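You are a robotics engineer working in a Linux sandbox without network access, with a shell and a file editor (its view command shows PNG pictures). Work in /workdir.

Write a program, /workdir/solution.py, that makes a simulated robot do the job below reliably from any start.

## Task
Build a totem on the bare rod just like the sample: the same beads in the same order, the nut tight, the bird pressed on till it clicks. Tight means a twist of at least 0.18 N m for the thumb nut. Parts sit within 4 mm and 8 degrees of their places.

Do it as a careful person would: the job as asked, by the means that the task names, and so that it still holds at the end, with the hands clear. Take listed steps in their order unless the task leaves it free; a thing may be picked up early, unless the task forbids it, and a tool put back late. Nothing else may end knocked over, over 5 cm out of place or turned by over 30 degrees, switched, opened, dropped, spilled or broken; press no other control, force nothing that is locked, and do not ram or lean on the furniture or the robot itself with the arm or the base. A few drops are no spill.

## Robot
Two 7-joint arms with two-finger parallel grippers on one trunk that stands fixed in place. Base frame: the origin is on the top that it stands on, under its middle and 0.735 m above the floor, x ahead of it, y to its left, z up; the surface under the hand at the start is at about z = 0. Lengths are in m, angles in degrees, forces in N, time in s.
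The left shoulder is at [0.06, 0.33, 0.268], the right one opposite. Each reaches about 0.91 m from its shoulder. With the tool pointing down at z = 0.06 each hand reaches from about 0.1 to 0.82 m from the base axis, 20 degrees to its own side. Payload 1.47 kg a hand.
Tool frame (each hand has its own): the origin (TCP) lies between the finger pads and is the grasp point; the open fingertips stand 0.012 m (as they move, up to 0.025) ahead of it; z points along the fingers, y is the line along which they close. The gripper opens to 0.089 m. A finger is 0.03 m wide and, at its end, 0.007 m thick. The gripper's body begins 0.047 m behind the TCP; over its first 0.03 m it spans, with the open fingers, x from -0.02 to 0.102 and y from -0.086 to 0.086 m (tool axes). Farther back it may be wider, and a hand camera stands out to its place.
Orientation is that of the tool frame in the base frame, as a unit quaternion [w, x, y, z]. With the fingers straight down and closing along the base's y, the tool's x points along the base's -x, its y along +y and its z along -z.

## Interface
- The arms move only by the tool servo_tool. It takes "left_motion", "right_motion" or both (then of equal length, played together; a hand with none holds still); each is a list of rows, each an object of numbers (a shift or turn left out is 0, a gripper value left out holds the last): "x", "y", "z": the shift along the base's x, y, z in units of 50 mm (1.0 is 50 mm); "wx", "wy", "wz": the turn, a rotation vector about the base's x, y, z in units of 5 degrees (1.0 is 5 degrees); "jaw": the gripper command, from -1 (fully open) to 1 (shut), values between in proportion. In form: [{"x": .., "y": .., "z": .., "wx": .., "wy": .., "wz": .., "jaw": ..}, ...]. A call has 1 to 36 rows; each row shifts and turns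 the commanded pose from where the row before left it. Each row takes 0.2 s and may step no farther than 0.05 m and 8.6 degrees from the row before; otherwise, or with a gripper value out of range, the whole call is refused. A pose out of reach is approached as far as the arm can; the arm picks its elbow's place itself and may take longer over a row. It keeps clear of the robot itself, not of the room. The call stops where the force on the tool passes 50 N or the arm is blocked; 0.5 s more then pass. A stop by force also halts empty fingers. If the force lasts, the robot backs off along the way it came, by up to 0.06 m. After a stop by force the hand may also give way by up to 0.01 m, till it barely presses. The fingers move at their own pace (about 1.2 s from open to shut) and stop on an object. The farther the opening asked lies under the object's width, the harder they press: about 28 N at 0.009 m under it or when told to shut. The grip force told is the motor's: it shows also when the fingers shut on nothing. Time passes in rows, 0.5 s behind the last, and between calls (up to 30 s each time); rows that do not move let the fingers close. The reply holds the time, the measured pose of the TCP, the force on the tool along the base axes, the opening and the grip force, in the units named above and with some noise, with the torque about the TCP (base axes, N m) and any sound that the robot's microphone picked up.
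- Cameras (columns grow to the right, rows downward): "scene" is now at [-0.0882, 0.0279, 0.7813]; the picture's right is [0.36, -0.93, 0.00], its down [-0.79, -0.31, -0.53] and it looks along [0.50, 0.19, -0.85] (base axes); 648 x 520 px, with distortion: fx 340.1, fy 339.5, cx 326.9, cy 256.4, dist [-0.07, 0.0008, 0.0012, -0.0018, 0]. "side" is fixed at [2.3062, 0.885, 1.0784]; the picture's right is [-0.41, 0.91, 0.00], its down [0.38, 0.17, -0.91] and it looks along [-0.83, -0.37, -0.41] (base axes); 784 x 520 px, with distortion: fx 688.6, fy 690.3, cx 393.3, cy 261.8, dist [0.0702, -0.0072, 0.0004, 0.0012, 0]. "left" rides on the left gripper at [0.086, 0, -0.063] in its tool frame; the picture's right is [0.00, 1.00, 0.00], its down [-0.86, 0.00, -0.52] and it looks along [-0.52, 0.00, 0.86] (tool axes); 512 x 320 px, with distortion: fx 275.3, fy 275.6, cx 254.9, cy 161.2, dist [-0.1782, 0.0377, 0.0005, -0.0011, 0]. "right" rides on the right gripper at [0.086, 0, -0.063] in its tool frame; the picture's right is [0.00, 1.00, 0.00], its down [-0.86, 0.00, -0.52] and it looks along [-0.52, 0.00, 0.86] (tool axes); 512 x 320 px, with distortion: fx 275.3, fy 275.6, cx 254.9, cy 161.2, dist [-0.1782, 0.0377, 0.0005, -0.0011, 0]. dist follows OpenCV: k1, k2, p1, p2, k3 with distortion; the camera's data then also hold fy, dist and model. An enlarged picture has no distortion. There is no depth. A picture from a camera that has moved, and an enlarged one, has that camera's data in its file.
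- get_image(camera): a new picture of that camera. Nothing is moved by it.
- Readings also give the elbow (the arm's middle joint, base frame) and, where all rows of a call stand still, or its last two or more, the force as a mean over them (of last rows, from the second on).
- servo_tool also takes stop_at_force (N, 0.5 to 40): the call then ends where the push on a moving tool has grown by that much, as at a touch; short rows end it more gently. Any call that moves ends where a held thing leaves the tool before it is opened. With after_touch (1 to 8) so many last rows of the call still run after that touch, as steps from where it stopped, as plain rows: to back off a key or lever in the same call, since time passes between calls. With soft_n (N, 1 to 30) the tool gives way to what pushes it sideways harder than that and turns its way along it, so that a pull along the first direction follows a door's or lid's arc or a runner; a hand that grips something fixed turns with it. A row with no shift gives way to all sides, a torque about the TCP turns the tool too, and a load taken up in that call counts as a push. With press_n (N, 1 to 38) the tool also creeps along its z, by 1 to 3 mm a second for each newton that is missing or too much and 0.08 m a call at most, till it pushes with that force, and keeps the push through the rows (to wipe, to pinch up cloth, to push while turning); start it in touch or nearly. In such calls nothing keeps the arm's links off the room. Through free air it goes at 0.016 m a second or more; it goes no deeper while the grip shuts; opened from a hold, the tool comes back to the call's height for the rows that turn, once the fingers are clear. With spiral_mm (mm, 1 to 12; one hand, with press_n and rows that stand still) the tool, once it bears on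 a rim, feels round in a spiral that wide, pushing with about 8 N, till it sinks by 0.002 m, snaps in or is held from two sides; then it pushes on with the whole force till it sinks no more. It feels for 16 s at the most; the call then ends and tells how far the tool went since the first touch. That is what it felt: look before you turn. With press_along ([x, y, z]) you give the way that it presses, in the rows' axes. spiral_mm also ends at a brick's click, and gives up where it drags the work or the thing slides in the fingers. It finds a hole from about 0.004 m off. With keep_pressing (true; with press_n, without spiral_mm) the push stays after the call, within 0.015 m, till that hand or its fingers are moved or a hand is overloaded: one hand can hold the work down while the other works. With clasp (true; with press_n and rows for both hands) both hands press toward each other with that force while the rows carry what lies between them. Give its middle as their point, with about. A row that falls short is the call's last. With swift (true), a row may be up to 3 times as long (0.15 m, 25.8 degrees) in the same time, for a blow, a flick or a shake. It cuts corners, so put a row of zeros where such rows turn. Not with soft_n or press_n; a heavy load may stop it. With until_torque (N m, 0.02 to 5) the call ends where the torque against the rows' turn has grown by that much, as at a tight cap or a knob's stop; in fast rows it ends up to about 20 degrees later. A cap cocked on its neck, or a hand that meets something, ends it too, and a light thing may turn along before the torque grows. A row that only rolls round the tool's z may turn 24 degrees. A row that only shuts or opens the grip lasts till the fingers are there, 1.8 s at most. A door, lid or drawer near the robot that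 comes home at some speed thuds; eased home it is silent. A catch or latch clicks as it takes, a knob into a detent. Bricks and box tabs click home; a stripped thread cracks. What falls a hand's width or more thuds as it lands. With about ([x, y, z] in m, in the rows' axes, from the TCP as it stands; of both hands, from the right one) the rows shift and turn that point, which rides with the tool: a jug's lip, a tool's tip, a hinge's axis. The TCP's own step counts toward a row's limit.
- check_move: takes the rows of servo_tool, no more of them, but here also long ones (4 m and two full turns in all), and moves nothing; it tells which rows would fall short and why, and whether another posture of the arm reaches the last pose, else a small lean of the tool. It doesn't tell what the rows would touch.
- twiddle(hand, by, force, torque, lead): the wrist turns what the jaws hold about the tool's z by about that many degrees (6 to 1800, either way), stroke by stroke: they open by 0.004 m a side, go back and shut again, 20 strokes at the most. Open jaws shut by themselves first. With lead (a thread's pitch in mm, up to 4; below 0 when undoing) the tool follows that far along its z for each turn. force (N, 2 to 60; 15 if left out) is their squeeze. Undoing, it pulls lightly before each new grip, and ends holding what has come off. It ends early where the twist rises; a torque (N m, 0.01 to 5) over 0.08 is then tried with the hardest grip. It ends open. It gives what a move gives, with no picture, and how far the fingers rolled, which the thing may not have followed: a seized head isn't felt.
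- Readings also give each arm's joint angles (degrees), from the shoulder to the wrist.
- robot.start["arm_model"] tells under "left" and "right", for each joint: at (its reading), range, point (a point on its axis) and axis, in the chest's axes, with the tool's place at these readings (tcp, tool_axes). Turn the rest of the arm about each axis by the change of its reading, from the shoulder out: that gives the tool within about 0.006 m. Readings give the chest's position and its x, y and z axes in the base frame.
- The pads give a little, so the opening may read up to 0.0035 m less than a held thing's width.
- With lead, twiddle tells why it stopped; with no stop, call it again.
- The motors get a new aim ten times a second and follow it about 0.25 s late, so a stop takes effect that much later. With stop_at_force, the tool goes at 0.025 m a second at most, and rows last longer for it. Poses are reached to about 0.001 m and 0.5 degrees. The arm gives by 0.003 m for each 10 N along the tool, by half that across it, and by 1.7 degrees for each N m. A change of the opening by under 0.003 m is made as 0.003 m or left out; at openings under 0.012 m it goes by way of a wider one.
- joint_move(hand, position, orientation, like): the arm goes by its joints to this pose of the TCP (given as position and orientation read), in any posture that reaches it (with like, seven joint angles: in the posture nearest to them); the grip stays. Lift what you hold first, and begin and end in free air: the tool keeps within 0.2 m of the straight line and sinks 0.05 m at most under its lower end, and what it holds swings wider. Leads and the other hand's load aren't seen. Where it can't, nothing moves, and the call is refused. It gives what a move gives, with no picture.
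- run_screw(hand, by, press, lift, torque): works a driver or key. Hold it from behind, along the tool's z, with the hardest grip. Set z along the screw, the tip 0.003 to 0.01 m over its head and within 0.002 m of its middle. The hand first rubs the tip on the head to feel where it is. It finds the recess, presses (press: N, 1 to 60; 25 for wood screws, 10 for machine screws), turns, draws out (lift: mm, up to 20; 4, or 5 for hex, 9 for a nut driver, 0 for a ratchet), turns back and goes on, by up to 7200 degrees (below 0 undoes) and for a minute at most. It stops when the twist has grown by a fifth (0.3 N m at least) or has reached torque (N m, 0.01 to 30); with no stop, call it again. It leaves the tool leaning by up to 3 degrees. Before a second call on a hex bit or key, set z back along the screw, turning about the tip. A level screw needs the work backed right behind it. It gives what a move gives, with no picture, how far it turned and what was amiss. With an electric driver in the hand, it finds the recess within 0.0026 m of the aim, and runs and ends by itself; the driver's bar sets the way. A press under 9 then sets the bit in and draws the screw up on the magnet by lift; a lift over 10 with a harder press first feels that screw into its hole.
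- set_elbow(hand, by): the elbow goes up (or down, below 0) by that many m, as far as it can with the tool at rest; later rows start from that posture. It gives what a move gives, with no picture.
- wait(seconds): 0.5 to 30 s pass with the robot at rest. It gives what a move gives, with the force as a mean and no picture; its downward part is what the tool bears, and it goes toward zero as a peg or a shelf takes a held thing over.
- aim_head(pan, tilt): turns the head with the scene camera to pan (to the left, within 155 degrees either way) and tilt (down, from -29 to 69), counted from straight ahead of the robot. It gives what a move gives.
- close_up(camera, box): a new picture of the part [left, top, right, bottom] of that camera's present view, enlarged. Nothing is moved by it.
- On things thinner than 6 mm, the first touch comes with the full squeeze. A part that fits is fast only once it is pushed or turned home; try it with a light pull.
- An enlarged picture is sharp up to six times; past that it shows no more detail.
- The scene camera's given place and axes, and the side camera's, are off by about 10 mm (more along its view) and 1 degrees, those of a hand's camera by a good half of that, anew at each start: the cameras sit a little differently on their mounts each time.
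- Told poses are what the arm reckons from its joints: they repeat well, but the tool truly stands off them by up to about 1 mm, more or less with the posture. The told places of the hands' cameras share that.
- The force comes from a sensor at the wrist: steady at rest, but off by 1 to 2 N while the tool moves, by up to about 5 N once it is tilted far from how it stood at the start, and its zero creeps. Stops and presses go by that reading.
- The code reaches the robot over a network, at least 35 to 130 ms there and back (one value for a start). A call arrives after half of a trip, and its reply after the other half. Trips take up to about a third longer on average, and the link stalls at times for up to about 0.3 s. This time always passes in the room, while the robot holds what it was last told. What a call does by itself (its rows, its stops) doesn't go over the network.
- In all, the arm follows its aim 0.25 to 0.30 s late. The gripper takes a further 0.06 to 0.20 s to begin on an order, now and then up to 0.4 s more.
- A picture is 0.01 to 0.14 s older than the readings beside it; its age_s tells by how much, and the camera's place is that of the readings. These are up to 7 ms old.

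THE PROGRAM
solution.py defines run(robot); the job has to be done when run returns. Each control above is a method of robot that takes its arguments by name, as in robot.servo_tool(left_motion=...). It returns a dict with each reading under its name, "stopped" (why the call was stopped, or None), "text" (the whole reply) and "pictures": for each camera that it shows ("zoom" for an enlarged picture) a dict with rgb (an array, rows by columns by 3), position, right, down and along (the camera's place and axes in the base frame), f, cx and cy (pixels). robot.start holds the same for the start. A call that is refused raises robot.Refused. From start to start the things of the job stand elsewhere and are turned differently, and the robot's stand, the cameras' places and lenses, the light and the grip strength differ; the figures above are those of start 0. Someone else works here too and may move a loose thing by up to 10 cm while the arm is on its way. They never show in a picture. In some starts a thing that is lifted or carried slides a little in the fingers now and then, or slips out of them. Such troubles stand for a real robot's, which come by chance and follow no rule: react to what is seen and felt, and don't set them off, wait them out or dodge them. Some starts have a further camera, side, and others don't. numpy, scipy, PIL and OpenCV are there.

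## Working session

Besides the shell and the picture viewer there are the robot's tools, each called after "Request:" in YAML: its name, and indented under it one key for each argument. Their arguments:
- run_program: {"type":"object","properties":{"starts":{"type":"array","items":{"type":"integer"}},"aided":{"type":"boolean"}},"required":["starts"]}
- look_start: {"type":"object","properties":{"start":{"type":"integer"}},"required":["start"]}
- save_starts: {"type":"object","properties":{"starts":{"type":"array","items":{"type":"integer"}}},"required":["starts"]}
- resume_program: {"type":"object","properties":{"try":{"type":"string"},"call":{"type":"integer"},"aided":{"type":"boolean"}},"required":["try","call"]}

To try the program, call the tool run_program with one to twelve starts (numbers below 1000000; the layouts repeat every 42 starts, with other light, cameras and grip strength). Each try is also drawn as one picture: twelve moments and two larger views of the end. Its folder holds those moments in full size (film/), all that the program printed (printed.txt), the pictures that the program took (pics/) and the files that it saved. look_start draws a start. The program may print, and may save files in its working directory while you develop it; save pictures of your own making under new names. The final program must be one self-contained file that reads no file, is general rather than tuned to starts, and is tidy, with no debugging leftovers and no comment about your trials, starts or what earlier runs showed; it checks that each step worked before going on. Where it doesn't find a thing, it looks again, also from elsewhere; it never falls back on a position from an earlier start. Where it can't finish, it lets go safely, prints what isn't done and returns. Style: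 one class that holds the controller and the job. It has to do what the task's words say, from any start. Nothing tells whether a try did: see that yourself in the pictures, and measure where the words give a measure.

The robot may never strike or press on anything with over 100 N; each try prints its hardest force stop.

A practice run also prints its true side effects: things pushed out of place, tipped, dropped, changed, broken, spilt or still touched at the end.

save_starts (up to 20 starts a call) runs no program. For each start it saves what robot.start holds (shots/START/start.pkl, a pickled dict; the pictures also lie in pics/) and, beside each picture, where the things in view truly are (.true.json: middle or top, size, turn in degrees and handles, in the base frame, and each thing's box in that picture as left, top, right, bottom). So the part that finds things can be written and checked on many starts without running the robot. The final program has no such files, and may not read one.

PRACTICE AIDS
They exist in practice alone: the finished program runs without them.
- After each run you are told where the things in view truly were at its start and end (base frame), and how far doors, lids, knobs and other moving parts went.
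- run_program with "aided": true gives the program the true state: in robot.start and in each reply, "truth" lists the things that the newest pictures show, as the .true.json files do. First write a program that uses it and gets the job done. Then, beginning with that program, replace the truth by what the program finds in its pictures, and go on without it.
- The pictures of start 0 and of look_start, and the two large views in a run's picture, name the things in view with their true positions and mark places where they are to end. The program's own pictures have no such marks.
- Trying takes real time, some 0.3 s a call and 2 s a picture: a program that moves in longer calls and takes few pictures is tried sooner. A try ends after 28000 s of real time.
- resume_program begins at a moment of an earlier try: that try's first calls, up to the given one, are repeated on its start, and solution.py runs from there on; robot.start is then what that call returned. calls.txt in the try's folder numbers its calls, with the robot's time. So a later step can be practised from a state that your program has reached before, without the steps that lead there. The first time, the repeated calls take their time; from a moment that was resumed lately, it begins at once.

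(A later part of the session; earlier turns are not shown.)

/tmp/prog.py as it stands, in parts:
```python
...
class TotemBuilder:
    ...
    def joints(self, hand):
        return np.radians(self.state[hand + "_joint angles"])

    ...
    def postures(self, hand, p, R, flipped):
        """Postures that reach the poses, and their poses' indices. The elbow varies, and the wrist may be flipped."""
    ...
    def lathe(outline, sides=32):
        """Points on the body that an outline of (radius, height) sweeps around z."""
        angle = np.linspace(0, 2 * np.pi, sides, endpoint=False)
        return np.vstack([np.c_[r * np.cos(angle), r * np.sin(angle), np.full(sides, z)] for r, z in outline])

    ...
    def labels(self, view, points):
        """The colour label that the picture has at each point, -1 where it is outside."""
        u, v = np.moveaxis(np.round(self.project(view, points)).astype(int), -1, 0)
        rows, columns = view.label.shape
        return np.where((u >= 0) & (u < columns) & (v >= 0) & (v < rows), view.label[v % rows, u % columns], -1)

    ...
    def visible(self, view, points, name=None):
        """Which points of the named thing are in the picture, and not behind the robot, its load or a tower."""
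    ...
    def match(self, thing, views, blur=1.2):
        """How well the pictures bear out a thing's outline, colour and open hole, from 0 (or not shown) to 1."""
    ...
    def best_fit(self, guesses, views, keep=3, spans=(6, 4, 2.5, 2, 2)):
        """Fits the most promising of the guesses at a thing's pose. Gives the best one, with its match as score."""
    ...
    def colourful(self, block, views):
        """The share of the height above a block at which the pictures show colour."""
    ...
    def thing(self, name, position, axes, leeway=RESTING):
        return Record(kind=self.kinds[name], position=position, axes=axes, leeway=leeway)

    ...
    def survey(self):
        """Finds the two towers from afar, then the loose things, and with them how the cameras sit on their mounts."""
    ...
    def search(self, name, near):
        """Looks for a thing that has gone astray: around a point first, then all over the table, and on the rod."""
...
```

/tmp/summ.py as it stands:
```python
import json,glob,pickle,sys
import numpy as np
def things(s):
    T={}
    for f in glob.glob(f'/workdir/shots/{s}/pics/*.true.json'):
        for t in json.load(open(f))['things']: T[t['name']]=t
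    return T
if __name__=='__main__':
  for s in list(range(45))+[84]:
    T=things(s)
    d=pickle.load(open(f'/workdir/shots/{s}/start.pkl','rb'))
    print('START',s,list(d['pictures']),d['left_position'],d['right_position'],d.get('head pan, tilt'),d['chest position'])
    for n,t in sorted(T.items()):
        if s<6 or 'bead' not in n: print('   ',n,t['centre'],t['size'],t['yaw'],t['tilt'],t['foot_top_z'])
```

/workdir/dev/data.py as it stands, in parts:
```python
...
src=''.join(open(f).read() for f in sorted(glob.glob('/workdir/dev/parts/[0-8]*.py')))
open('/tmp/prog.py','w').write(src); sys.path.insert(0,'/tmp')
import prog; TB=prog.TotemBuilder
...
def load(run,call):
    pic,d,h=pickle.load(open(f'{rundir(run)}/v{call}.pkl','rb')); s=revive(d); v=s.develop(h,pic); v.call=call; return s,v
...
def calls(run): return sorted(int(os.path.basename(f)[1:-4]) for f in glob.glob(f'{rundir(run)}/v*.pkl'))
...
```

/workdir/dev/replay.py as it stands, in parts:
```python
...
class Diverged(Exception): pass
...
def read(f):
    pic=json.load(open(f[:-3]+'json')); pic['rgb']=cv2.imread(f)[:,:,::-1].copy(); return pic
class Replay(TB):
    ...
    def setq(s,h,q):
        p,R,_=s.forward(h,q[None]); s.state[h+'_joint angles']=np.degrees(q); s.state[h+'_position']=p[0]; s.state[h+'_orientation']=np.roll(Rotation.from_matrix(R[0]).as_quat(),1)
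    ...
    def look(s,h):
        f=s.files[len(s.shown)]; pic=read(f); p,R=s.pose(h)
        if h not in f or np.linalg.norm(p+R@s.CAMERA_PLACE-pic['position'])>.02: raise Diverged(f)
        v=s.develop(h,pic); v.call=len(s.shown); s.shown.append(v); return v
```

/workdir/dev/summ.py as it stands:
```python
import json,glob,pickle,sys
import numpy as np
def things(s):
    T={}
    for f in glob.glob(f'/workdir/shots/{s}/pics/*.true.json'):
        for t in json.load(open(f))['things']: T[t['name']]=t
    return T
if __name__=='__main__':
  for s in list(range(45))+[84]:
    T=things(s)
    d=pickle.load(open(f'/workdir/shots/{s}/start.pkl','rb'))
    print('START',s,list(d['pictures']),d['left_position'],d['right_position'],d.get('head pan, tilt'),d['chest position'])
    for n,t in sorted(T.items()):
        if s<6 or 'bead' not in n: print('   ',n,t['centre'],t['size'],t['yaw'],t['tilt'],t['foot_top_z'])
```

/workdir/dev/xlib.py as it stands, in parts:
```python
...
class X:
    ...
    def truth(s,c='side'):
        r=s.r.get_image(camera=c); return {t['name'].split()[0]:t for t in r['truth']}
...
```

View /tmp/m.png

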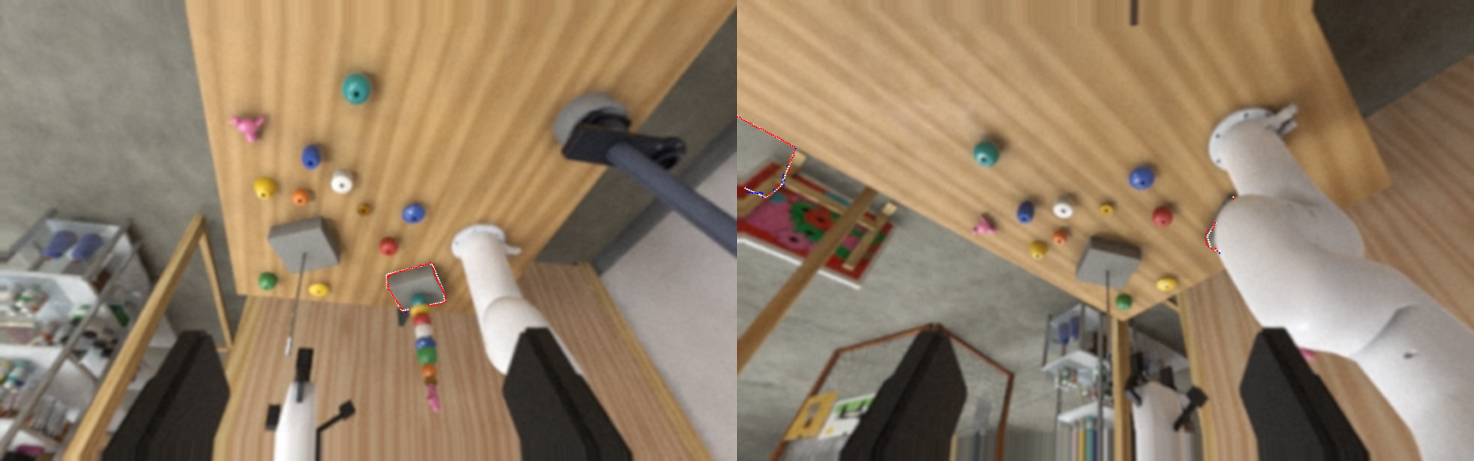

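```bash
cd /workdir/dev; python - <<'EOF'
import re
t=open('replay.py').read()
t=t.replace("""        if h not in f or np.linalg.norm(p+R@s.CAMERA_PLACE-pic['position'])>.02: raise Diverged(f)
""","""        if h not in f: raise Diverged(f)
        if np.linalg.norm(p+R@s.CAMERA_PLACE-pic['position'])>.02:
            C=np.transpose([pic[k] for k in('right','down','along')]); a=np.radians(s.CAMERA_PITCH)
            R=Rotation.from_matrix(C@np.array([[0,1,0],[-np.cos(a),0,-np.sin(a)],[-np.sin(a),0,np.cos(a)]])).as_matrix(); p=pic['position']-R@s.CAMERA_PLACE
            q,_=s.postures(h,p[None],R[None],True)
            if len(q): s.setq(h,q[np.argmin(np.linalg.norm(q-s.joints(h),axis=1))])
""")
open('replay.py','w').write(t)
EOF
cat > t5.py <<'EOF'
from replay import *
runs=[os.path.basename(d) for p in('055','056','058','067') for d in sorted(glob.glob(f'/workdir/runs/{p}_*')) if int(d.split('start')[1])<140]
class R(Replay):
    def grey_blocks(s,v):
        b=super().grey_blocks(v)
        for x in b:
            st=s.best_fit([s.thing('stand',x.position,x.axes)],v); rod=s.best_fit([s.thing('rod',st.position,st.axes,s.UPRIGHT_ROD)],v)
            what=next((n for n in('stand','sample') if n in s.truth and np.linalg.norm(x.position[:2]-s.truth[n]['centre'][:2])<.04),'FALSE')
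            ring=x.position+s.lathe([(0.1,0),(0.12,0)]); around=np.concatenate([s.labels(w,ring)[s.visible(w,ring)] for w in v])
            if what!='sample': print(s.run[-3:],len(v),what,x.position[:2].round(2),'score %.2f grey %.2f col %.2f stand %.2f rod %.2f wood %.2f'%(x.score,x.greyness,s.colourful(x,v),st.score,rod.score,(around==0).mean()),'seen',[int(s.visible(w,x.position[None]+[0,0,.045])[0]) for w in v],flush=True)
        return b
    def overviews(s,h): raise Diverged()
for run in runs[int(sys.argv[1])::2]:
    s=R(run); s.run=run
    try: s.survey()
    except Diverged as e: pass
EOF
(python t5.py 0 > /tmp/a0.txt &  python t5.py 1 > /tmp/a1.txt; wait); sort -k3,3 -k1,1 /tmp/a0.txt /tmp/a1.txt
```

```text
100 2 FALSE [0.13 0.63] score 0.32 grey 0.45 col 0.00 stand 0.18 rod 0.04 wood 0.44 seen [1, 0]
102 2 FALSE [0.05 0.59] score 0.37 grey 0.66 col 0.00 stand 0.26 rod 0.10 wood 0.70 seen [1, 0]
105 2 FALSE [ 0.72 -0.33] score 0.39 grey 0.73 col 0.00 stand 0.40 rod 0.00 wood 0.62 seen [0, 0]
105 2 FALSE [ 0.78 -0.35] score 0.42 grey 0.40 col 0.00 stand 0.42 rod 0.00 wood 0.37 seen [0, 0]
105 2 FALSE [0.06 0.34] score 0.33 grey 0.81 col 0.00 stand 0.31 rod 0.00 wood 0.97 seen [0, 0]
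107 2 FALSE [ 0.66 -0.34] score 0.42 grey 0.70 col 0.00 stand 0.44 rod 0.00 wood 0.62 seen [0, 0]
107 3 FALSE [ 0.66 -0.34] score 0.42 grey 0.70 col 0.00 stand 0.44 rod 0.00 wood 0.62 seen [0, 0, 0]
110 2 FALSE [0.07 0.34] score 0.35 grey 0.79 col 0.00 stand 0.34 rod 0.00 wood 0.96 seen [0, 0]
110 2 FALSE [0.11 0.63] score 0.30 grey 0.46 col 0.00 stand 0.26 rod 0.18 wood 0.44 seen [1, 0]
114 2 FALSE [0.06 0.55] score 0.34 grey 0.55 col 0.00 stand 0.18 rod 0.03 wood 0.41 seen [1, 0]
116 2 FALSE [ 0.63 -0.31] score 0.50 grey 0.55 col 0.00 stand 0.50 rod 0.01 wood 0.51 seen [0, 1]
116 2 FALSE [ 0.7  -0.34] score 0.38 grey 0.46 col 0.00 stand 0.38 rod 0.00 wood 0.38 seen [0, 0]
116 3 FALSE [ 0.63 -0.31] score 0.50 grey 0.55 col 0.00 stand 0.50 rod 0.01 wood 0.51 seen [0, 1, 0]
116 3 FALSE [0.05 0.32] score 0.31 grey 0.52 col 0.00 stand 0.30 rod 0.00 wood 0.75 seen [0, 0, 0]
117 2 FALSE [0.18 0.19] score 0.72 grey 0.73 col 0.81 stand 0.54 rod 0.43 wood 0.84 seen [1, 1]
119 2 FALSE [0.14 0.66] score 0.34 grey 0.42 col 0.00 stand 0.22 rod 0.19 wood 0.28 seen [1, 0]
121 2 FALSE [0.14 0.65] score 0.33 grey 0.53 col 0.00 stand 0.23 rod 0.29 wood 0.45 seen [1, 0]
122 2 FALSE [0.06 0.58] score 0.30 grey 0.63 col 0.00 stand 0.20 rod 0.07 wood 0.53 seen [1, 0]
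124 2 FALSE [0.12 0.62] score 0.34 grey 0.48 col 0.00 stand 0.20 rod 0.09 wood 0.45 seen [1, 0]
126 2 FALSE [ 0.72 -0.07] score 0.30 grey 0.39 col 0.00 stand 0.21 rod 0.08 wood 0.43 seen [1, 1]
126 2 FALSE [0.11 0.2 ] score 0.66 grey 0.67 col 0.78 stand 0.52 rod 0.36 wood 0.78 seen [1, 1]
127 2 FALSE [ 0.61 -0.32] score 0.49 grey 0.55 col 0.00 stand 0.50 rod 0.00 wood 0.53 seen [0, 1]
127 3 FALSE [ 0.61 -0.32] score 0.49 grey 0.55 col 0.00 stand 0.50 rod 0.00 wood 0.53 seen [0, 1, 0]
127 4 FALSE [ 0.61 -0.32] score 0.51 grey 0.59 col 0.00 stand 0.47 rod 0.00 wood 0.51 seen [0, 1, 0, 1]
127 4 FALSE [ 0.71 -0.36] score 0.36 grey 0.47 col 0.00 stand 0.35 rod 0.00 wood 0.36 seen [0, 0, 0, 0]
130 2 FALSE [0.09 0.61] score 0.33 grey 0.57 col 0.00 stand 0.19 rod 0.03 wood 0.43 seen [1, 0]
131 2 FALSE [0.05 0.33] score 0.30 grey 0.81 col 0.00 stand 0.29 rod 0.00 wood 0.96 seen [0, 0]
131 2 FALSE [0.08 0.6 ] score 0.33 grey 0.72 col 0.00 stand 0.19 rod 0.05 wood 0.71 seen [1, 0]
132 2 FALSE [0.06 0.34] score 0.35 grey 0.81 col 0.00 stand 0.31 rod 0.00 wood 0.95 seen [0, 0]
133 2 FALSE [ 0.71 -0.33] score 0.35 grey 0.73 col 0.00 stand 0.33 rod 0.00 wood 0.68 seen [0, 0]
133 2 FALSE [0.06 0.34] score 0.32 grey 0.83 col 0.00 stand 0.32 rod 0.00 wood 0.97 seen [0, 0]
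134 2 FALSE [0.04 0.58] score 0.35 grey 0.49 col 0.00 stand 0.19 rod 0.04 wood 0.41 seen [1, 0]
137 2 FALSE [ 0.71 -0.02] score 0.31 grey 0.43 col 0.05 stand 0.26 rod 0.20 wood 0.43 seen [1, 1]
138 2 FALSE [0.17 0.68] score 0.34 grey 0.43 col 0.00 stand 0.24 rod 0.47 wood 0.36 seen [1, 0]
139 2 FALSE [ 0.74 -0.31] score 0.38 grey 0.76 col 0.00 stand 0.48 rod 0.00 wood 0.54 seen [0, 0]
100 2 stand [0.5  0.16] score 0.62 grey 0.94 col 0.10 stand 0.62 rod 0.68 wood 0.80 seen [1, 1]
101 2 stand [0.34 0.06] score 0.42 grey 0.92 col 0.06 stand 0.45 rod 0.70 wood 0.95 seen [1, 1]
101 3 stand [0.34 0.06] score 0.53 grey 0.93 col 0.03 stand 0.52 rod 0.71 wood 0.94 seen [1, 1, 1]
102 2 stand [0.39 0.07] score 0.74 grey 0.96 col 0.18 stand 0.70 rod 0.64 wood 0.82 seen [1, 1]
103 2 stand [0.44 0.2 ] score 0.54 grey 0.96 col 0.06 stand 0.54 rod 0.69 wood 0.77 seen [1, 1]
104 2 stand [0.55 0.19] score 0.65 grey 0.95 col 0.08 stand 0.63 rod 0.68 wood 0.88 seen [1, 1]
105 2 stand [0.39 0.33] score 0.59 grey 0.97 col 0.15 stand 0.58 rod 0.60 wood 0.82 seen [1, 1]
106 2 stand [0.39 0.18] score 0.46 grey 0.91 col 0.12 stand 0.46 rod 0.64 wood 0.85 seen [1, 1]
107 2 stand [0.25 0.27] score 0.31 grey 0.83 col 0.28 stand 0.31 rod 0.63 wood 0.95 seen [1, 1]
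107 3 stand [0.25 0.26] score 0.43 grey 0.83 col 0.31 stand 0.42 rod 0.47 wood 0.91 seen [1, 1, 1]
108 2 stand [0.32 0.14] score 0.52 grey 0.95 col 0.13 stand 0.54 rod 0.72 wood 0.92 seen [1, 1]
109 2 stand [0.38 0.18] score 0.64 grey 0.94 col 0.24 stand 0.55 rod 0.64 wood 0.90 seen [1, 1]
110 2 stand [0.43 0.13] score 0.76 grey 0.97 col 0.15 stand 0.69 rod 0.67 wood 0.91 seen [1, 1]
111 2 stand [0.46 0.15] score 0.71 grey 0.97 col 0.04 stand 0.65 rod 0.69 wood 0.80 seen [1, 1]
112 2 stand [0.48 0.28] score 0.64 grey 0.90 col 0.00 stand 0.57 rod 0.68 wood 0.73 seen [1, 1]
113 2 stand [0.43 0.14] score 0.66 grey 0.96 col 0.06 stand 0.65 rod 0.66 wood 0.80 seen [1, 1]
114 2 stand [0.47 0.14] score 0.51 grey 0.94 col 0.18 stand 0.51 rod 0.50 wood 0.84 seen [1, 1]
115 2 stand [0.48 0.27] score 0.62 grey 0.97 col 0.08 stand 0.49 rod 0.71 wood 0.82 seen [1, 1]
116 2 stand [0.21 0.24] score 0.63 grey 0.87 col 0.09 stand 0.57 rod 0.63 wood 0.84 seen [1, 1]
116 3 stand [0.21 0.24] score 0.68 grey 0.86 col 0.10 stand 0.64 rod 0.65 wood 0.81 seen [1, 1, 1]
117 2 stand [0.41 0.19] score 0.81 grey 0.98 col 0.16 stand 0.76 rod 0.70 wood 0.82 seen [1, 1]
118 2 stand [0.41 0.18] score 0.65 grey 0.95 col 0.05 stand 0.59 rod 0.70 wood 0.84 seen [1, 1]
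119 2 stand [0.41 0.23] score 0.76 grey 0.93 col 0.00 stand 0.72 rod 0.70 wood 0.76 seen [1, 1]
120 2 stand [0.5  0.14] score 0.55 grey 0.97 col 0.12 stand 0.53 rod 0.67 wood 0.84 seen [1, 1]
121 2 stand [0.46 0.12] score 0.77 grey 0.97 col 0.08 stand 0.74 rod 0.67 wood 0.87 seen [1, 1]
122 2 stand [0.39 0.06] score 0.61 grey 0.93 col 0.12 stand 0.53 rod 0.67 wood 0.87 seen [1, 1]
123 2 stand [0.37 0.1 ] score 0.66 grey 0.97 col 0.06 stand 0.65 rod 0.67 wood 0.89 seen [1, 1]
124 2 stand [0.51 0.15] score 0.64 grey 0.94 col 0.11 stand 0.59 rod 0.66 wood 0.74 seen [1, 1]
125 2 stand [0.47 0.15] score 0.58 grey 0.91 col 0.23 stand 0.60 rod 0.53 wood 0.77 seen [1, 1]
126 2 stand [0.34 0.16] score 0.75 grey 0.96 col 0.06 stand 0.74 rod 0.70 wood 0.80 seen [1, 1]
127 2 stand [0.34 0.33] score 0.61 grey 0.94 col 0.07 stand 0.55 rod 0.68 wood 0.83 seen [1, 1]
127 3 stand [0.34 0.33] score 0.70 grey 0.95 col 0.05 stand 0.61 rod 0.69 wood 0.84 seen [1, 1, 1]
127 4 stand [0.34 0.33] score 0.63 grey 0.95 col 0.07 stand 0.56 rod 0.69 wood 0.83 seen [1, 1, 1, 1]
128 2 stand [0.47 0.16] score 0.75 grey 0.96 col 0.06 stand 0.71 rod 0.69 wood 0.84 seen [1, 1]
129 2 stand [0.51 0.21] score 0.63 grey 0.95 col 0.04 stand 0.61 rod 0.70 wood 0.88 seen [1, 1]
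130 2 stand [0.41 0.18] score 0.58 grey 0.97 col 0.08 stand 0.54 rod 0.66 wood 0.88 seen [1, 1]
131 2 stand [0.46 0.16] score 0.72 grey 0.97 col 0.08 stand 0.64 rod 0.66 wood 0.85 seen [1, 1]
132 2 stand [0.48 0.3 ] score 0.83 grey 0.94 col 0.03 stand 0.70 rod 0.65 wood 0.81 seen [1, 1]
133 2 stand [0.27 0.35] score 0.68 grey 0.93 col 0.17 stand 0.63 rod 0.64 wood 0.84 seen [1, 1]
134 2 stand [0.52 0.18] score 0.64 grey 0.96 col 0.08 stand 0.64 rod 0.67 wood 0.83 seen [1, 1]
135 2 stand [0.47 0.15] score 0.57 grey 0.96 col 0.12 stand 0.45 rod 0.66 wood 0.80 seen [1, 1]
136 2 stand [0.46 0.17] score 0.75 grey 0.96 col 0.15 stand 0.64 rod 0.70 wood 0.84 seen [1, 1]
137 2 stand [0.43 0.14] score 0.69 grey 0.97 col 0.14 stand 0.69 rod 0.64 wood 0.88 seen [1, 1]
138 2 stand [0.47 0.18] score 0.53 grey 0.95 col 0.08 stand 0.49 rod 0.65 wood 0.84 seen [1, 1]
139 2 stand [0.49 0.39] score 0.47 grey 0.96 col 0.00 stand 0.46 rod 0.60 wood 0.73 seen [1, 1]
```

```bash
cd /workdir/runs; grep -h "  tip " 04[2-9]*/log.txt 05*/log.txt 06*/log.txt 2>/dev/null | awk '{print $5}' | sort -n | awk '{a[NR]=$1} END{print NR, a[1],a[2],a[3],a[4],a[5],a[6],a[8],a[10],a[15],a[20],a[int(NR/4)],a[int(NR/2)],a[NR]}'; grep "  tip " 04[2-9]*/log.txt 05*/log.txt 06*/log.txt | awk '$5<0.5' | cut -c1-200; cat ../dev/moved.py; ls 067_start139/pics | tr '\n' ' ' | sed 's/[0-9a-z_]*json//g'; grep -n get_image 067_start139/calls.txt | head -40 | tr '\n' ' '
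```

```text
247 0.29 0.48 0.49 0.50 0.54 0.55 0.56 0.59 0.60 0.61 0.68 0.74 0.85
049_start69/log.txt:[261 367]   tip 259 0.29 [ 0.9 -0.2 -3.9] lean -90 err [ 0.1 -2.  -4. ] REL(tool) [-4.3  0.8 -1.7]
049_start70/log.txt:[507 702]   tip 505 0.48 [ 0.1 -0.2  0.1] lean -16 err [-0.1  0.4 -0.1] REL(tool) [-0.4  0.6 -0.3]
054_start82/log.txt:[369 722]   tip 367 0.49 [-0.4 -0.6 -0.5] lean 100 err [-0.3 -0.8 -0.6] REL(tool) [ 1.9 -0.3  0.1]
"""largest true shift/turn/tilt of the things that must stay put, over all logged pictures of a run"""
from data import *
for d in sorted(glob.glob(f'/workdir/runs/{sys.argv[1]}_*'),key=lambda d:int(d.split('start')[1])):
    first={}; worst={}; last={}
    for c in calls(d):
        b=pickle.load(open(f'{d}/v{c}.pkl','rb'))[1]
        for n,t in b['truth'].items():
            last[n]=t
            if n in('sample','stand','barrel','cone'):
                f=first.setdefault(n,t); e=(1000*np.linalg.norm(np.subtract(t['centre'],f['centre'])),abs((t['yaw']-f['yaw']+180)%360-180),t['tilt'])
                worst[n]=np.maximum(worst.get(n,0),e)
    leant=sum('leant' in l for l in open(d+'/log.txt'))
    print(d.split('_')[-1],' '.join('%s %.0f/%.0f/%.0f'%(n,*w) for n,w in worst.items()),'leant',leant,'berry',last.get('berry',{}).get('centre'))
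000_left. 000_left.png 000_right. 000_right.png 000_scene. 000_scene.png 000_side. 000_side.png 006_right. 006_right.png 011_right. 011_right.png 020_left. 020_left.png 024_left. 024_left.png 028_left. 028_left.png 031_left. 031_left.png 041_right. 041_right.png 047_right. 047_right.png 050_right. 050_right.png 060_left. 060_left.png 064_left. 064_left.png 066_left. 066_left.png 070_left. 070_left.png 073_left. 073_left.png 082_right. 082_right.png 085_right. 085_right.png 089_right. 089_right.png 091_right. 091_right.png 095_right. 095_right.png 097_right. 097_right.png 099_right. 099_right.png 101_right. 101_right.png 120_right. 120_right.png 130_left. 130_left.png 133_left. 133_left.png 137_left. 137_left.png 140_left. 140_left.png 143_left. 143_left.png 146_left. 146_left.png 152_right. 152_right.png 156_right. 156_right.png 160_right. 160_right.png 164_right. 164_right.png 168_right. 168_right.png 170_right. 170_right.png 5:5 8.5 s get_image 9:9 16.0 s get_image 16:16 27.0 s get_image 19:19 33.1 s get_image 22:22 36.7 s get_image 25:25 39.9 s get_image 32:32 65.3 s get_image 37:37 75.5 s get_image 39:39 78.9 s get_image 47:47 93.0 s get_image 50:50 98.4 s get_image 52:52 100.6 s get_image 55:55 111.8 s get_image 58:58 114.6 s get_image 65:65 133.0 s get_image 68:68 137.6 s get_image 71:71 141.2 s get_image 73:73 142.7 s get_image 76:76 147.2 s get_image 78:78 148.4 s get_image 80:80 151.1 s get_image 82:82 152.4 s get_image 98:98 179.7 s get_image 107:107 197.3 s get_image 109:109 198.8 s get_image 113:113 203.4 s get_image 116:116 207.2 s get_image 118:118 210.1 s get_image 121:121 214.4 s get_image 126:126 224.4 s get_image 130:130 233.8 s get_image 133:133 237.2 s get_image 137:137 245.5 s get_image 140:140 249.7 s get_image 142:142 254.0 s get_image 
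```

```bash
cd /workdir/dev; cat > t6.py <<'EOF'
from data import *
import re
rng=np.random.default_rng(int(sys.argv[1]))
pairs=[]
for d in sorted(glob.glob('/workdir/runs/05[4-9]_*')+glob.glob('/workdir/runs/049_*')+glob.glob('/workdir/runs/06[468]_*')):
    if not os.path.exists(d+'/log.txt'): continue
    cs=calls(d)
    for l in open(d+'/log.txt'):
        m=re.search(r'  tip (\d+) ',l)
        if m and int(m[1]) in cs: pairs.append((d,int(m[1]),cs[cs.index(int(m[1]))+1]))
for d,a,b in pairs[int(sys.argv[1])::2]:
    _,va=load(d,a); s,vb=load(d,b); true=s.things['stand'].position.copy(); out=[]
    for dist in (0,0.004,0.008,0.015,0.03,0.06,0.1):
        a_=rng.uniform(0,6.3); s.things['stand'].position=true+dist*np.array([np.cos(a_),np.sin(a_),0])
        known=s.things['stand']; views=[va,vb]
        def rod_on(stand, spans): return s.best_fit([s.thing("rod", stand.position, stand.axes, s.UPRIGHT_ROD)], views, spans=spans)
        rod = rod_on(known, (3, 2, 2))
        if rod.score < s.SURE_MATCH: rod = rod_on(s.best_fit([s.thing("stand", known.position, known.axes)], views), (5, 4, 3, 2, 2))
        tip=rod.position+s.ROD_TOP*rod.axes[:,2]
        if dist==0: tip0=tip
        out+=[rod.score,min(s.match(rod,[v]) for v in views),1000*np.linalg.norm((tip-tip0)[:2])]
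    print(d.split('/')[-1],a,*np.round(out,2),flush=True)
EOF
time (python t6.py 0 > /tmp/a0.txt &  python t6.py 1 > /tmp/a1.txt; wait); cat /tmp/a0.txt /tmp/a1.txt > /tmp/a.txt; python - <<'EOF'
import numpy as np
np.set_printoptions(precision=2,suppress=True,linewidth=200)
A=np.array([l.split()[2:] for l in open('/tmp/a.txt')],float).reshape(-1,7,3); print(len(A))
for i,d in enumerate((0,4,8,15,30,60,100)):
    a=A[:,i]; ok=a[:,2]<2.5
    print(d,'right',ok.sum(),np.sort(a[ok,0])[:5],np.sort(a[ok,1])[:5],'| wrong',(~ok).sum(),np.sort(a[~ok,0])[::-1][:10],np.sort(a[~ok,1])[::-1][:8],'err of best',a[~ok][np.argsort(-a[~ok,0])[:6],2])
EOF
```

```text
73
0 right 73 [0.5  0.56 0.59 0.61 0.63] [0.42 0.44 0.47 0.49 0.5 ] | wrong 0 [] [] err of best []
4 right 61 [0.5  0.58 0.58 0.62 0.62] [0.41 0.44 0.45 0.5  0.5 ] | wrong 12 [0.6  0.58 0.56 0.55 0.55 0.55 0.55 0.54 0.54 0.54] [0.52 0.43 0.43 0.42 0.4  0.39 0.39 0.39] err of best [ 6.47  4.21  6.43  5.82  9.75 16.51]
8 right 50 [0.5  0.55 0.58 0.58 0.62] [0.42 0.45 0.47 0.5  0.5 ] | wrong 23 [0.64 0.62 0.61 0.59 0.59 0.59 0.57 0.56 0.56 0.56] [0.53 0.52 0.52 0.5  0.5  0.5  0.48 0.47] err of best [11.08 10.89 12.23 16.35  6.75 15.94]
15 right 11 [0.56 0.65 0.68 0.68 0.69] [0.5  0.52 0.56 0.6  0.61] | wrong 62 [0.68 0.63 0.61 0.6  0.59 0.58 0.58 0.57 0.55 0.55] [0.55 0.55 0.5  0.5  0.48 0.47 0.47 0.45] err of best [15.69 10.85 11.8  16.61 12.   13.02]
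30 right 0 [] [] | wrong 73 [0.53 0.48 0.47 0.46 0.43 0.4  0.4  0.39 0.39 0.38] [0.44 0.44 0.43 0.38 0.36 0.36 0.34 0.3 ] err of best [29.59 30.46 16.17 33.76 24.94 30.17]
60 right 0 [] [] | wrong 73 [0.4  0.4  0.37 0.37 0.36 0.33 0.32 0.32 0.32 0.31] [0.38 0.35 0.33 0.31 0.29 0.28 0.28 0.27] err of best [58.25 60.51 56.32 58.4  58.44 59.48]
100 right 0 [] [] | wrong 73 [0.56 0.51 0.5  0.45 0.41 0.41 0.39 0.35 0.29 0.29] [0.43 0.4  0.35 0.32 0.27 0.25 0.25 0.24] err of best [ 75.27  99.92  71.59  97.53 107.66  98.  ]Traceback (most recent call last):
  File "/workdir/dev/t6.py", line 1, in <module>
    from data import *
  File "/workdir/dev/data.py", line 6, in <module>
    import prog; TB=prog.TotemBuilder
                    ^^^^^^^^^^^^^^^^^
AttributeError: module 'prog' has no attribute 'TotemBuilder'

real	0m45.635s
user	0m46.541s
sys	0m1.088s
```

```bash
cd /workdir/dev; sed -i "s#^open('/tmp/prog.py','w').write(src); sys.path.insert(0,'/tmp')#_d='/tmp/prog%d'%os.getpid(); os.makedirs(_d,exist_ok=True); open(_d+'/prog.py','w').write(src); sys.path.insert(0,_d)#" data.py; cd ../runs; grep -h -B3 "caught" 054*/log.txt 06[46]*/log.txt | cut -c1-130 | head -60; cd ../dev; python moved.py 054; python moved.py 066
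```

```text
[360 699]    servo l [0.4147, 0.1941, 0.319] F [-1.8, 2.1, -1.6] T [0.01, 0.16, -0.14] o 0.0621 16.9  
[361 700]    servo l [0.4135, 0.1948, 0.3201] F [3.6, -1.2, -1.2] T [-0.11, 0.0, -0.13] o 0.0621 17.5  
[362 701]    servo l [0.4144, 0.1941, 0.32] F [-0.1, 1.0, -1.1] T [-0.04, 0.1, -0.12] o 0.0621 17.4  
[362 701]   caught True
--
[353 686]    servo l [0.4149, 0.1666, 0.3176] F [1.8, -0.2, 0.4] T [-0.18, -0.01, 0.01] o 0.062 17.5  
[354 687]    servo l [0.4162, 0.1668, 0.3175] F [-2.2, -0.7, 0.6] T [-0.16, 0.13, 0.07] o 0.062 17.0  
[355 688]    servo l [0.4162, 0.1669, 0.3183] F [-0.6, -0.4, 0.5] T [-0.18, 0.08, 0.07] o 0.062 17.3  
[355 688]   caught True
--
[367 720]    servo l [0.4127, 0.2174, 0.324] F [-0.1, -0.7, 0.2] T [-0.06, -0.04, -0.08] o 0.0621 16.8  
[368 721]    servo l [0.4151, 0.2182, 0.3241] F [-0.2, -0.9, -0.1] T [-0.03, -0.03, -0.11] o 0.0621 17.6  
[369 722]    servo l [0.4141, 0.2179, 0.3239] F [-0.1, -0.9, 0.1] T [-0.05, -0.03, -0.07] o 0.0621 17.2  
[369 722]   caught False
--
[371 724]    servo l [0.4127, 0.2177, 0.3245] F [-0.1, -0.8, 0.1] T [-0.05, -0.04, -0.09] o 0.0621 17.1  
[372 725]    servo l [0.4156, 0.2179, 0.3242] F [-0.2, -0.6, 0.0] T [-0.03, -0.04, -0.08] o 0.0621 17.9  
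[373 726]    servo l [0.4135, 0.2175, 0.324] F [-0.2, -0.7, 0.0] T [-0.03, -0.03, -0.08] o 0.0621 17.4  
[373 726]   caught False
--
[375 732]    servo l [0.4117, 0.2176, 0.3163] F [6.4, 0.3, -2.4] T [-0.05, -0.23, -0.16] o 0.0621 17.5  
[376 733]    servo l [0.4128, 0.2179, 0.3173] F [0.0, -1.0, 0.1] T [-0.05, -0.03, -0.07] o 0.0621 17.0  
[377 734]    servo l [0.4121, 0.2177, 0.3168] F [0.0, -0.8, 0.2] T [-0.06, -0.04, -0.08] o 0.0621 17.6  
[377 734]   caught True
--
[366 721]    servo l [0.4901, 0.123, 0.3228] F [5.7, -2.5, -0.4] T [-0.42, 0.02, 0.04] o 0.062 17.0  
[367 722]    servo l [0.4913, 0.1225, 0.3237] F [0.7, -0.3, 2.2] T [-0.33, 0.19, 0.1] o 0.062 18.0  
[368 723]    servo l [0.4908, 0.1228, 0.3237] F [2.3, -0.9, 2.2] T [-0.36, 0.15, 0.08] o 0.062 17.6  
[368 723]   caught True
--
[373 702]    servo l [0.4571, 0.126, 0.3158] F [-3.2, 0.9, 2.0] T [0.09, 0.04, -0.06] o 0.062 17.8  
[374 703]    servo l [0.456, 0.1269, 0.3163] F [2.3, -2.1, 0.2] T [0.04, -0.1, 0.0] o 0.062 17.5  
[375 704]    servo l [0.4567, 0.1267, 0.3161] F [0.2, -0.7, 0.3] T [0.08, -0.04, -0.05] o 0.062 17.6  
[375 704]   caught True
--
[353 687]    servo l [0.3932, 0.0739, 0.3189] F [-2.0, 3.5, -1.3] T [0.14, 0.08, -0.07] o 0.0621 17.2  
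[354 688]    servo l [0.3923, 0.075, 0.3199] F [2.2, -2.2, -0.3] T [-0.04, -0.08, 0.02] o 0.0621 16.9  
[355 688]    servo l [0.3925, 0.0743, 0.3196] F [0.4, 0.7, -0.1] T [0.04, 0.0, 0.03] o 0.0621 17.0  
[355 688]   caught True
--
[368 753]    servo l [0.367, 0.0885, 0.3189] F [6.5, 2.6, 1.4] T [-0.03, -0.15, 0.03] o 0.0619 17.6  
[369 754]    servo l [0.3681, 0.0876, 0.3193] F [0.8, 3.0, 2.2] T [-0.02, 0.03, 0.06] o 0.0619 17.1  
[370 755]    servo l [0.3674, 0.0877, 0.3192] F [3.8, 1.5, 3.2] T [-0.03, -0.08, -0.02] o 0.0619 17.0  
[370 755]   caught True
--
[374 730]    servo l [0.51, 0.1697, 0.3186] F [-3.2, 1.1, -1.4] T [-0.08, 0.01, -0.15] o 0.062 16.8  
[375 730]    servo l [0.5086, 0.1703, 0.3196] F [1.8, -2.1, -1.6] T [-0.29, -0.11, -0.03] o 0.062 16.4  
[376 731]    servo l [0.5094, 0.1705, 0.3196] F [-0.1, -1.2, -1.2] T [-0.21, -0.07, -0.09] o 0.062 16.2  
[376 731]   caught True
--
[365 735]    servo r [0.4803, 0.1541, 0.3182] F [1.4, 0.2, -1.6] T [0.21, -0.06, -0.03] o 0.0622 16.7  
[366 736]    servo r [0.4811, 0.1547, 0.3197] F [-2.3, -2.8, -0.7] T [0.13, 0.07, -0.02] o 0.0622 16.8  
[367 737]    servo r [0.4811, 0.1547, 0.3184] F [-0.7, -1.9, -1.2] T [0.15, 0.02, -0.01] o 0.0622 16.7  
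[367 737]   caught True
--
[374 745]    servo l [0.4906, 0.1593, 0.3244] F [-0.4, 0.5, 0.9] T [-0.02, 0.15, -0.08] o 0.0619 17.3  
[375 746]    servo l [0.4907, 0.1564, 0.3239] F [-0.4, 0.7, 0.9] T [-0.04, 0.16, -0.1] o 0.0619 17.3  
[376 746]    servo l [0.4908, 0.1576, 0.3238] F [-0.2, 0.7, 0.9] T [-0.03, 0.17, -0.1] o 0.0619 17.1  
[376 746]   caught False
--
start75 stand 0/0/0 barrel 0/0/0 cone 0/0/0 sample 0/0/0 leant 0 berry [0.411, 0.187, 0.246]
start76 stand 0/0/0 barrel 0/0/0 sample 0/0/0 cone 0/0/0 leant 0 berry [0.416, 0.177, 0.246]
start77 stand 0/0/0 sample 0/0/0 cone 0/0/0 barrel 0/0/0 leant 0 berry [0.409, 0.227, 0.246]
start78 stand 0/0/0 sample 0/0/0 cone 0/0/0 barrel 0/0/0 leant 0 berry [0.495, 0.133, 0.246]
start79 stand 0/0/0 barrel 0/0/0 sample 0/0/0 cone 0/0/0 leant 0 berry [0.452, 0.117, 0.246]
start80 stand 1/0/0 barrel 0/0/0 cone 0/0/0 sample 0/0/0 leant 0 berry [0.386, 0.067, 0.246]
start81 stand 0/0/0 sample 0/0/0 cone 0/0/0 barrel 0/0/0 leant 0 berry [0.368, 0.102, 0.246]
start82 stand 0/0/0 sample 0/0/0 cone 0/0/0 barrel 0/0/0 leant 0 berry [0.504, 0.158, 0.246]
start83 stand 0/0/0 sample 0/0/0 barrel 0/0/0 cone 0/0/0 leant 0 berry [0.474, 0.164, 0.246]
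start124 stand 0/0/0 sample 0/0/0 barrel 0/0/0 cone 0/0/0 leant 0 berry [0.504, 0.159, 0.246]
start127 stand 0/0/0 sample 0/0/0 barrel 0/0/0 cone 0/0/0 leant 0 berry [0.334, 0.339, 0.246]
```

```bash
cd /workdir/dev; sed -i "s/if what!='sample': print/if what=='sample' or s.colourful(x,v)>.4: print/" t5.py; (python t5.py 0 > /tmp/a0.txt &  python t5.py 1 > /tmp/a1.txt; wait); sort -k1,1 /tmp/a0.txt /tmp/a1.txt | sed 's/ stand [0-9.]* rod [0-9.]*//'
```

```text
100 2 sample [0.4  0.39] score 0.51 grey 0.79 col 0.80 wood 0.77 seen [1, 1]
101 2 sample [0.16 0.18] score 0.41 grey 0.61 col 0.79 wood 0.86 seen [1, 1]
101 3 sample [0.16 0.17] score 0.48 grey 0.63 col 0.83 wood 0.79 seen [1, 1, 1]
102 2 sample [0.4  0.36] score 0.69 grey 0.79 col 0.72 wood 0.83 seen [1, 1]
103 2 sample [0.32 0.41] score 0.51 grey 0.83 col 0.81 wood 0.77 seen [1, 1]
104 2 sample [0.39 0.43] score 0.54 grey 0.82 col 0.80 wood 0.81 seen [1, 1]
105 2 sample [0.21 0.47] score 0.61 grey 0.86 col 0.78 wood 0.79 seen [1, 0]
106 2 sample [0.39 0.44] score 0.54 grey 0.77 col 0.76 wood 0.80 seen [1, 1]
107 2 sample [0.21 0.44] score 0.45 grey 0.67 col 0.78 wood 0.73 seen [1, 1]
107 3 sample [0.21 0.44] score 0.56 grey 0.75 col 0.00 wood 0.82 seen [0, 0, 0]
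108 2 sample [0.11 0.17] score 0.60 grey 0.61 col 0.81 wood 0.78 seen [1, 1]
109 2 sample [0.32 0.39] score 0.48 grey 0.76 col 0.79 wood 0.78 seen [1, 1]
110 2 sample [0.41 0.42] score 0.77 grey 0.83 col 0.79 wood 0.77 seen [1, 1]
111 2 sample [0.35 0.39] score 0.62 grey 0.79 col 0.81 wood 0.80 seen [1, 1]
112 2 sample [0.35 0.4 ] score 0.51 grey 0.76 col 0.79 wood 0.69 seen [1, 1]
113 2 sample [0.14 0.17] score 0.54 grey 0.67 col 0.81 wood 0.79 seen [1, 1]
114 2 sample [0.33 0.42] score 0.62 grey 0.80 col 0.78 wood 0.80 seen [1, 1]
115 2 sample [0.36 0.45] score 0.52 grey 0.78 col 0.83 wood 0.66 seen [1, 1]
116 2 sample [0.06 0.47] score 0.65 grey 0.65 col 0.44 wood 0.79 seen [1, 0]
116 3 sample [0.06 0.47] score 0.66 grey 0.70 col 0.50 wood 0.74 seen [1, 0, 1]
117 2 FALSE [0.18 0.19] score 0.72 grey 0.73 col 0.81 wood 0.84 seen [1, 1]
118 2 sample [0.29 0.4 ] score 0.64 grey 0.79 col 0.77 wood 0.83 seen [1, 1]
119 2 sample [0.31 0.4 ] score 0.75 grey 0.74 col 0.79 wood 0.72 seen [1, 1]
120 2 sample [0.37 0.38] score 0.49 grey 0.82 col 0.77 wood 0.78 seen [1, 1]
121 2 sample [0.31 0.4 ] score 0.67 grey 0.80 col 0.79 wood 0.80 seen [1, 1]
122 2 sample [0.38 0.41] score 0.60 grey 0.73 col 0.76 wood 0.75 seen [1, 1]
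123 2 sample [0.44 0.35] score 0.63 grey 0.71 col 0.81 wood 0.71 seen [1, 1]
124 2 sample [0.4  0.43] score 0.51 grey 0.80 col 0.73 wood 0.81 seen [1, 1]
125 2 sample [0.3 0.4] score 0.57 grey 0.77 col 0.78 wood 0.82 seen [1, 1]
126 2 FALSE [0.11 0.2 ] score 0.66 grey 0.67 col 0.78 wood 0.78 seen [1, 1]
127 2 sample [0.06 0.47] score 0.49 grey 0.72 col 0.38 wood 0.67 seen [1, 0]
127 3 sample [0.06 0.47] score 0.57 grey 0.76 col 0.43 wood 0.65 seen [1, 0, 1]
127 4 sample [0.06 0.47] score 0.50 grey 0.75 col 0.44 wood 0.68 seen [1, 0, 1, 0]
128 2 sample [0.34 0.38] score 0.70 grey 0.82 col 0.79 wood 0.80 seen [1, 1]
129 2 sample [0.34 0.43] score 0.52 grey 0.79 col 0.75 wood 0.77 seen [1, 1]
130 2 sample [0.35 0.41] score 0.57 grey 0.83 col 0.77 wood 0.84 seen [1, 1]
131 2 sample [0.36 0.44] score 0.64 grey 0.81 col 0.81 wood 0.77 seen [1, 1]
132 2 sample [0.4  0.49] score 0.73 grey 0.77 col 0.70 wood 0.70 seen [1, 1]
133 2 sample [0.17 0.54] score 0.66 grey 0.71 col 0.77 wood 0.68 seen [1, 0]
134 2 sample [0.41 0.45] score 0.58 grey 0.82 col 0.79 wood 0.74 seen [1, 1]
135 2 sample [0.3  0.45] score 0.55 grey 0.82 col 0.80 wood 0.77 seen [1, 1]
136 2 sample [0.4  0.41] score 0.68 grey 0.82 col 0.78 wood 0.78 seen [1, 1]
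137 2 sample [0.42 0.4 ] score 0.59 grey 0.81 col 0.78 wood 0.84 seen [1, 1]
138 2 sample [0.33 0.4 ] score 0.52 grey 0.80 col 0.81 wood 0.77 seen [1, 1]
139 2 sample [0.17 0.53] score 0.60 grey 0.82 col 0.73 wood 0.80 seen [1, 0]
```

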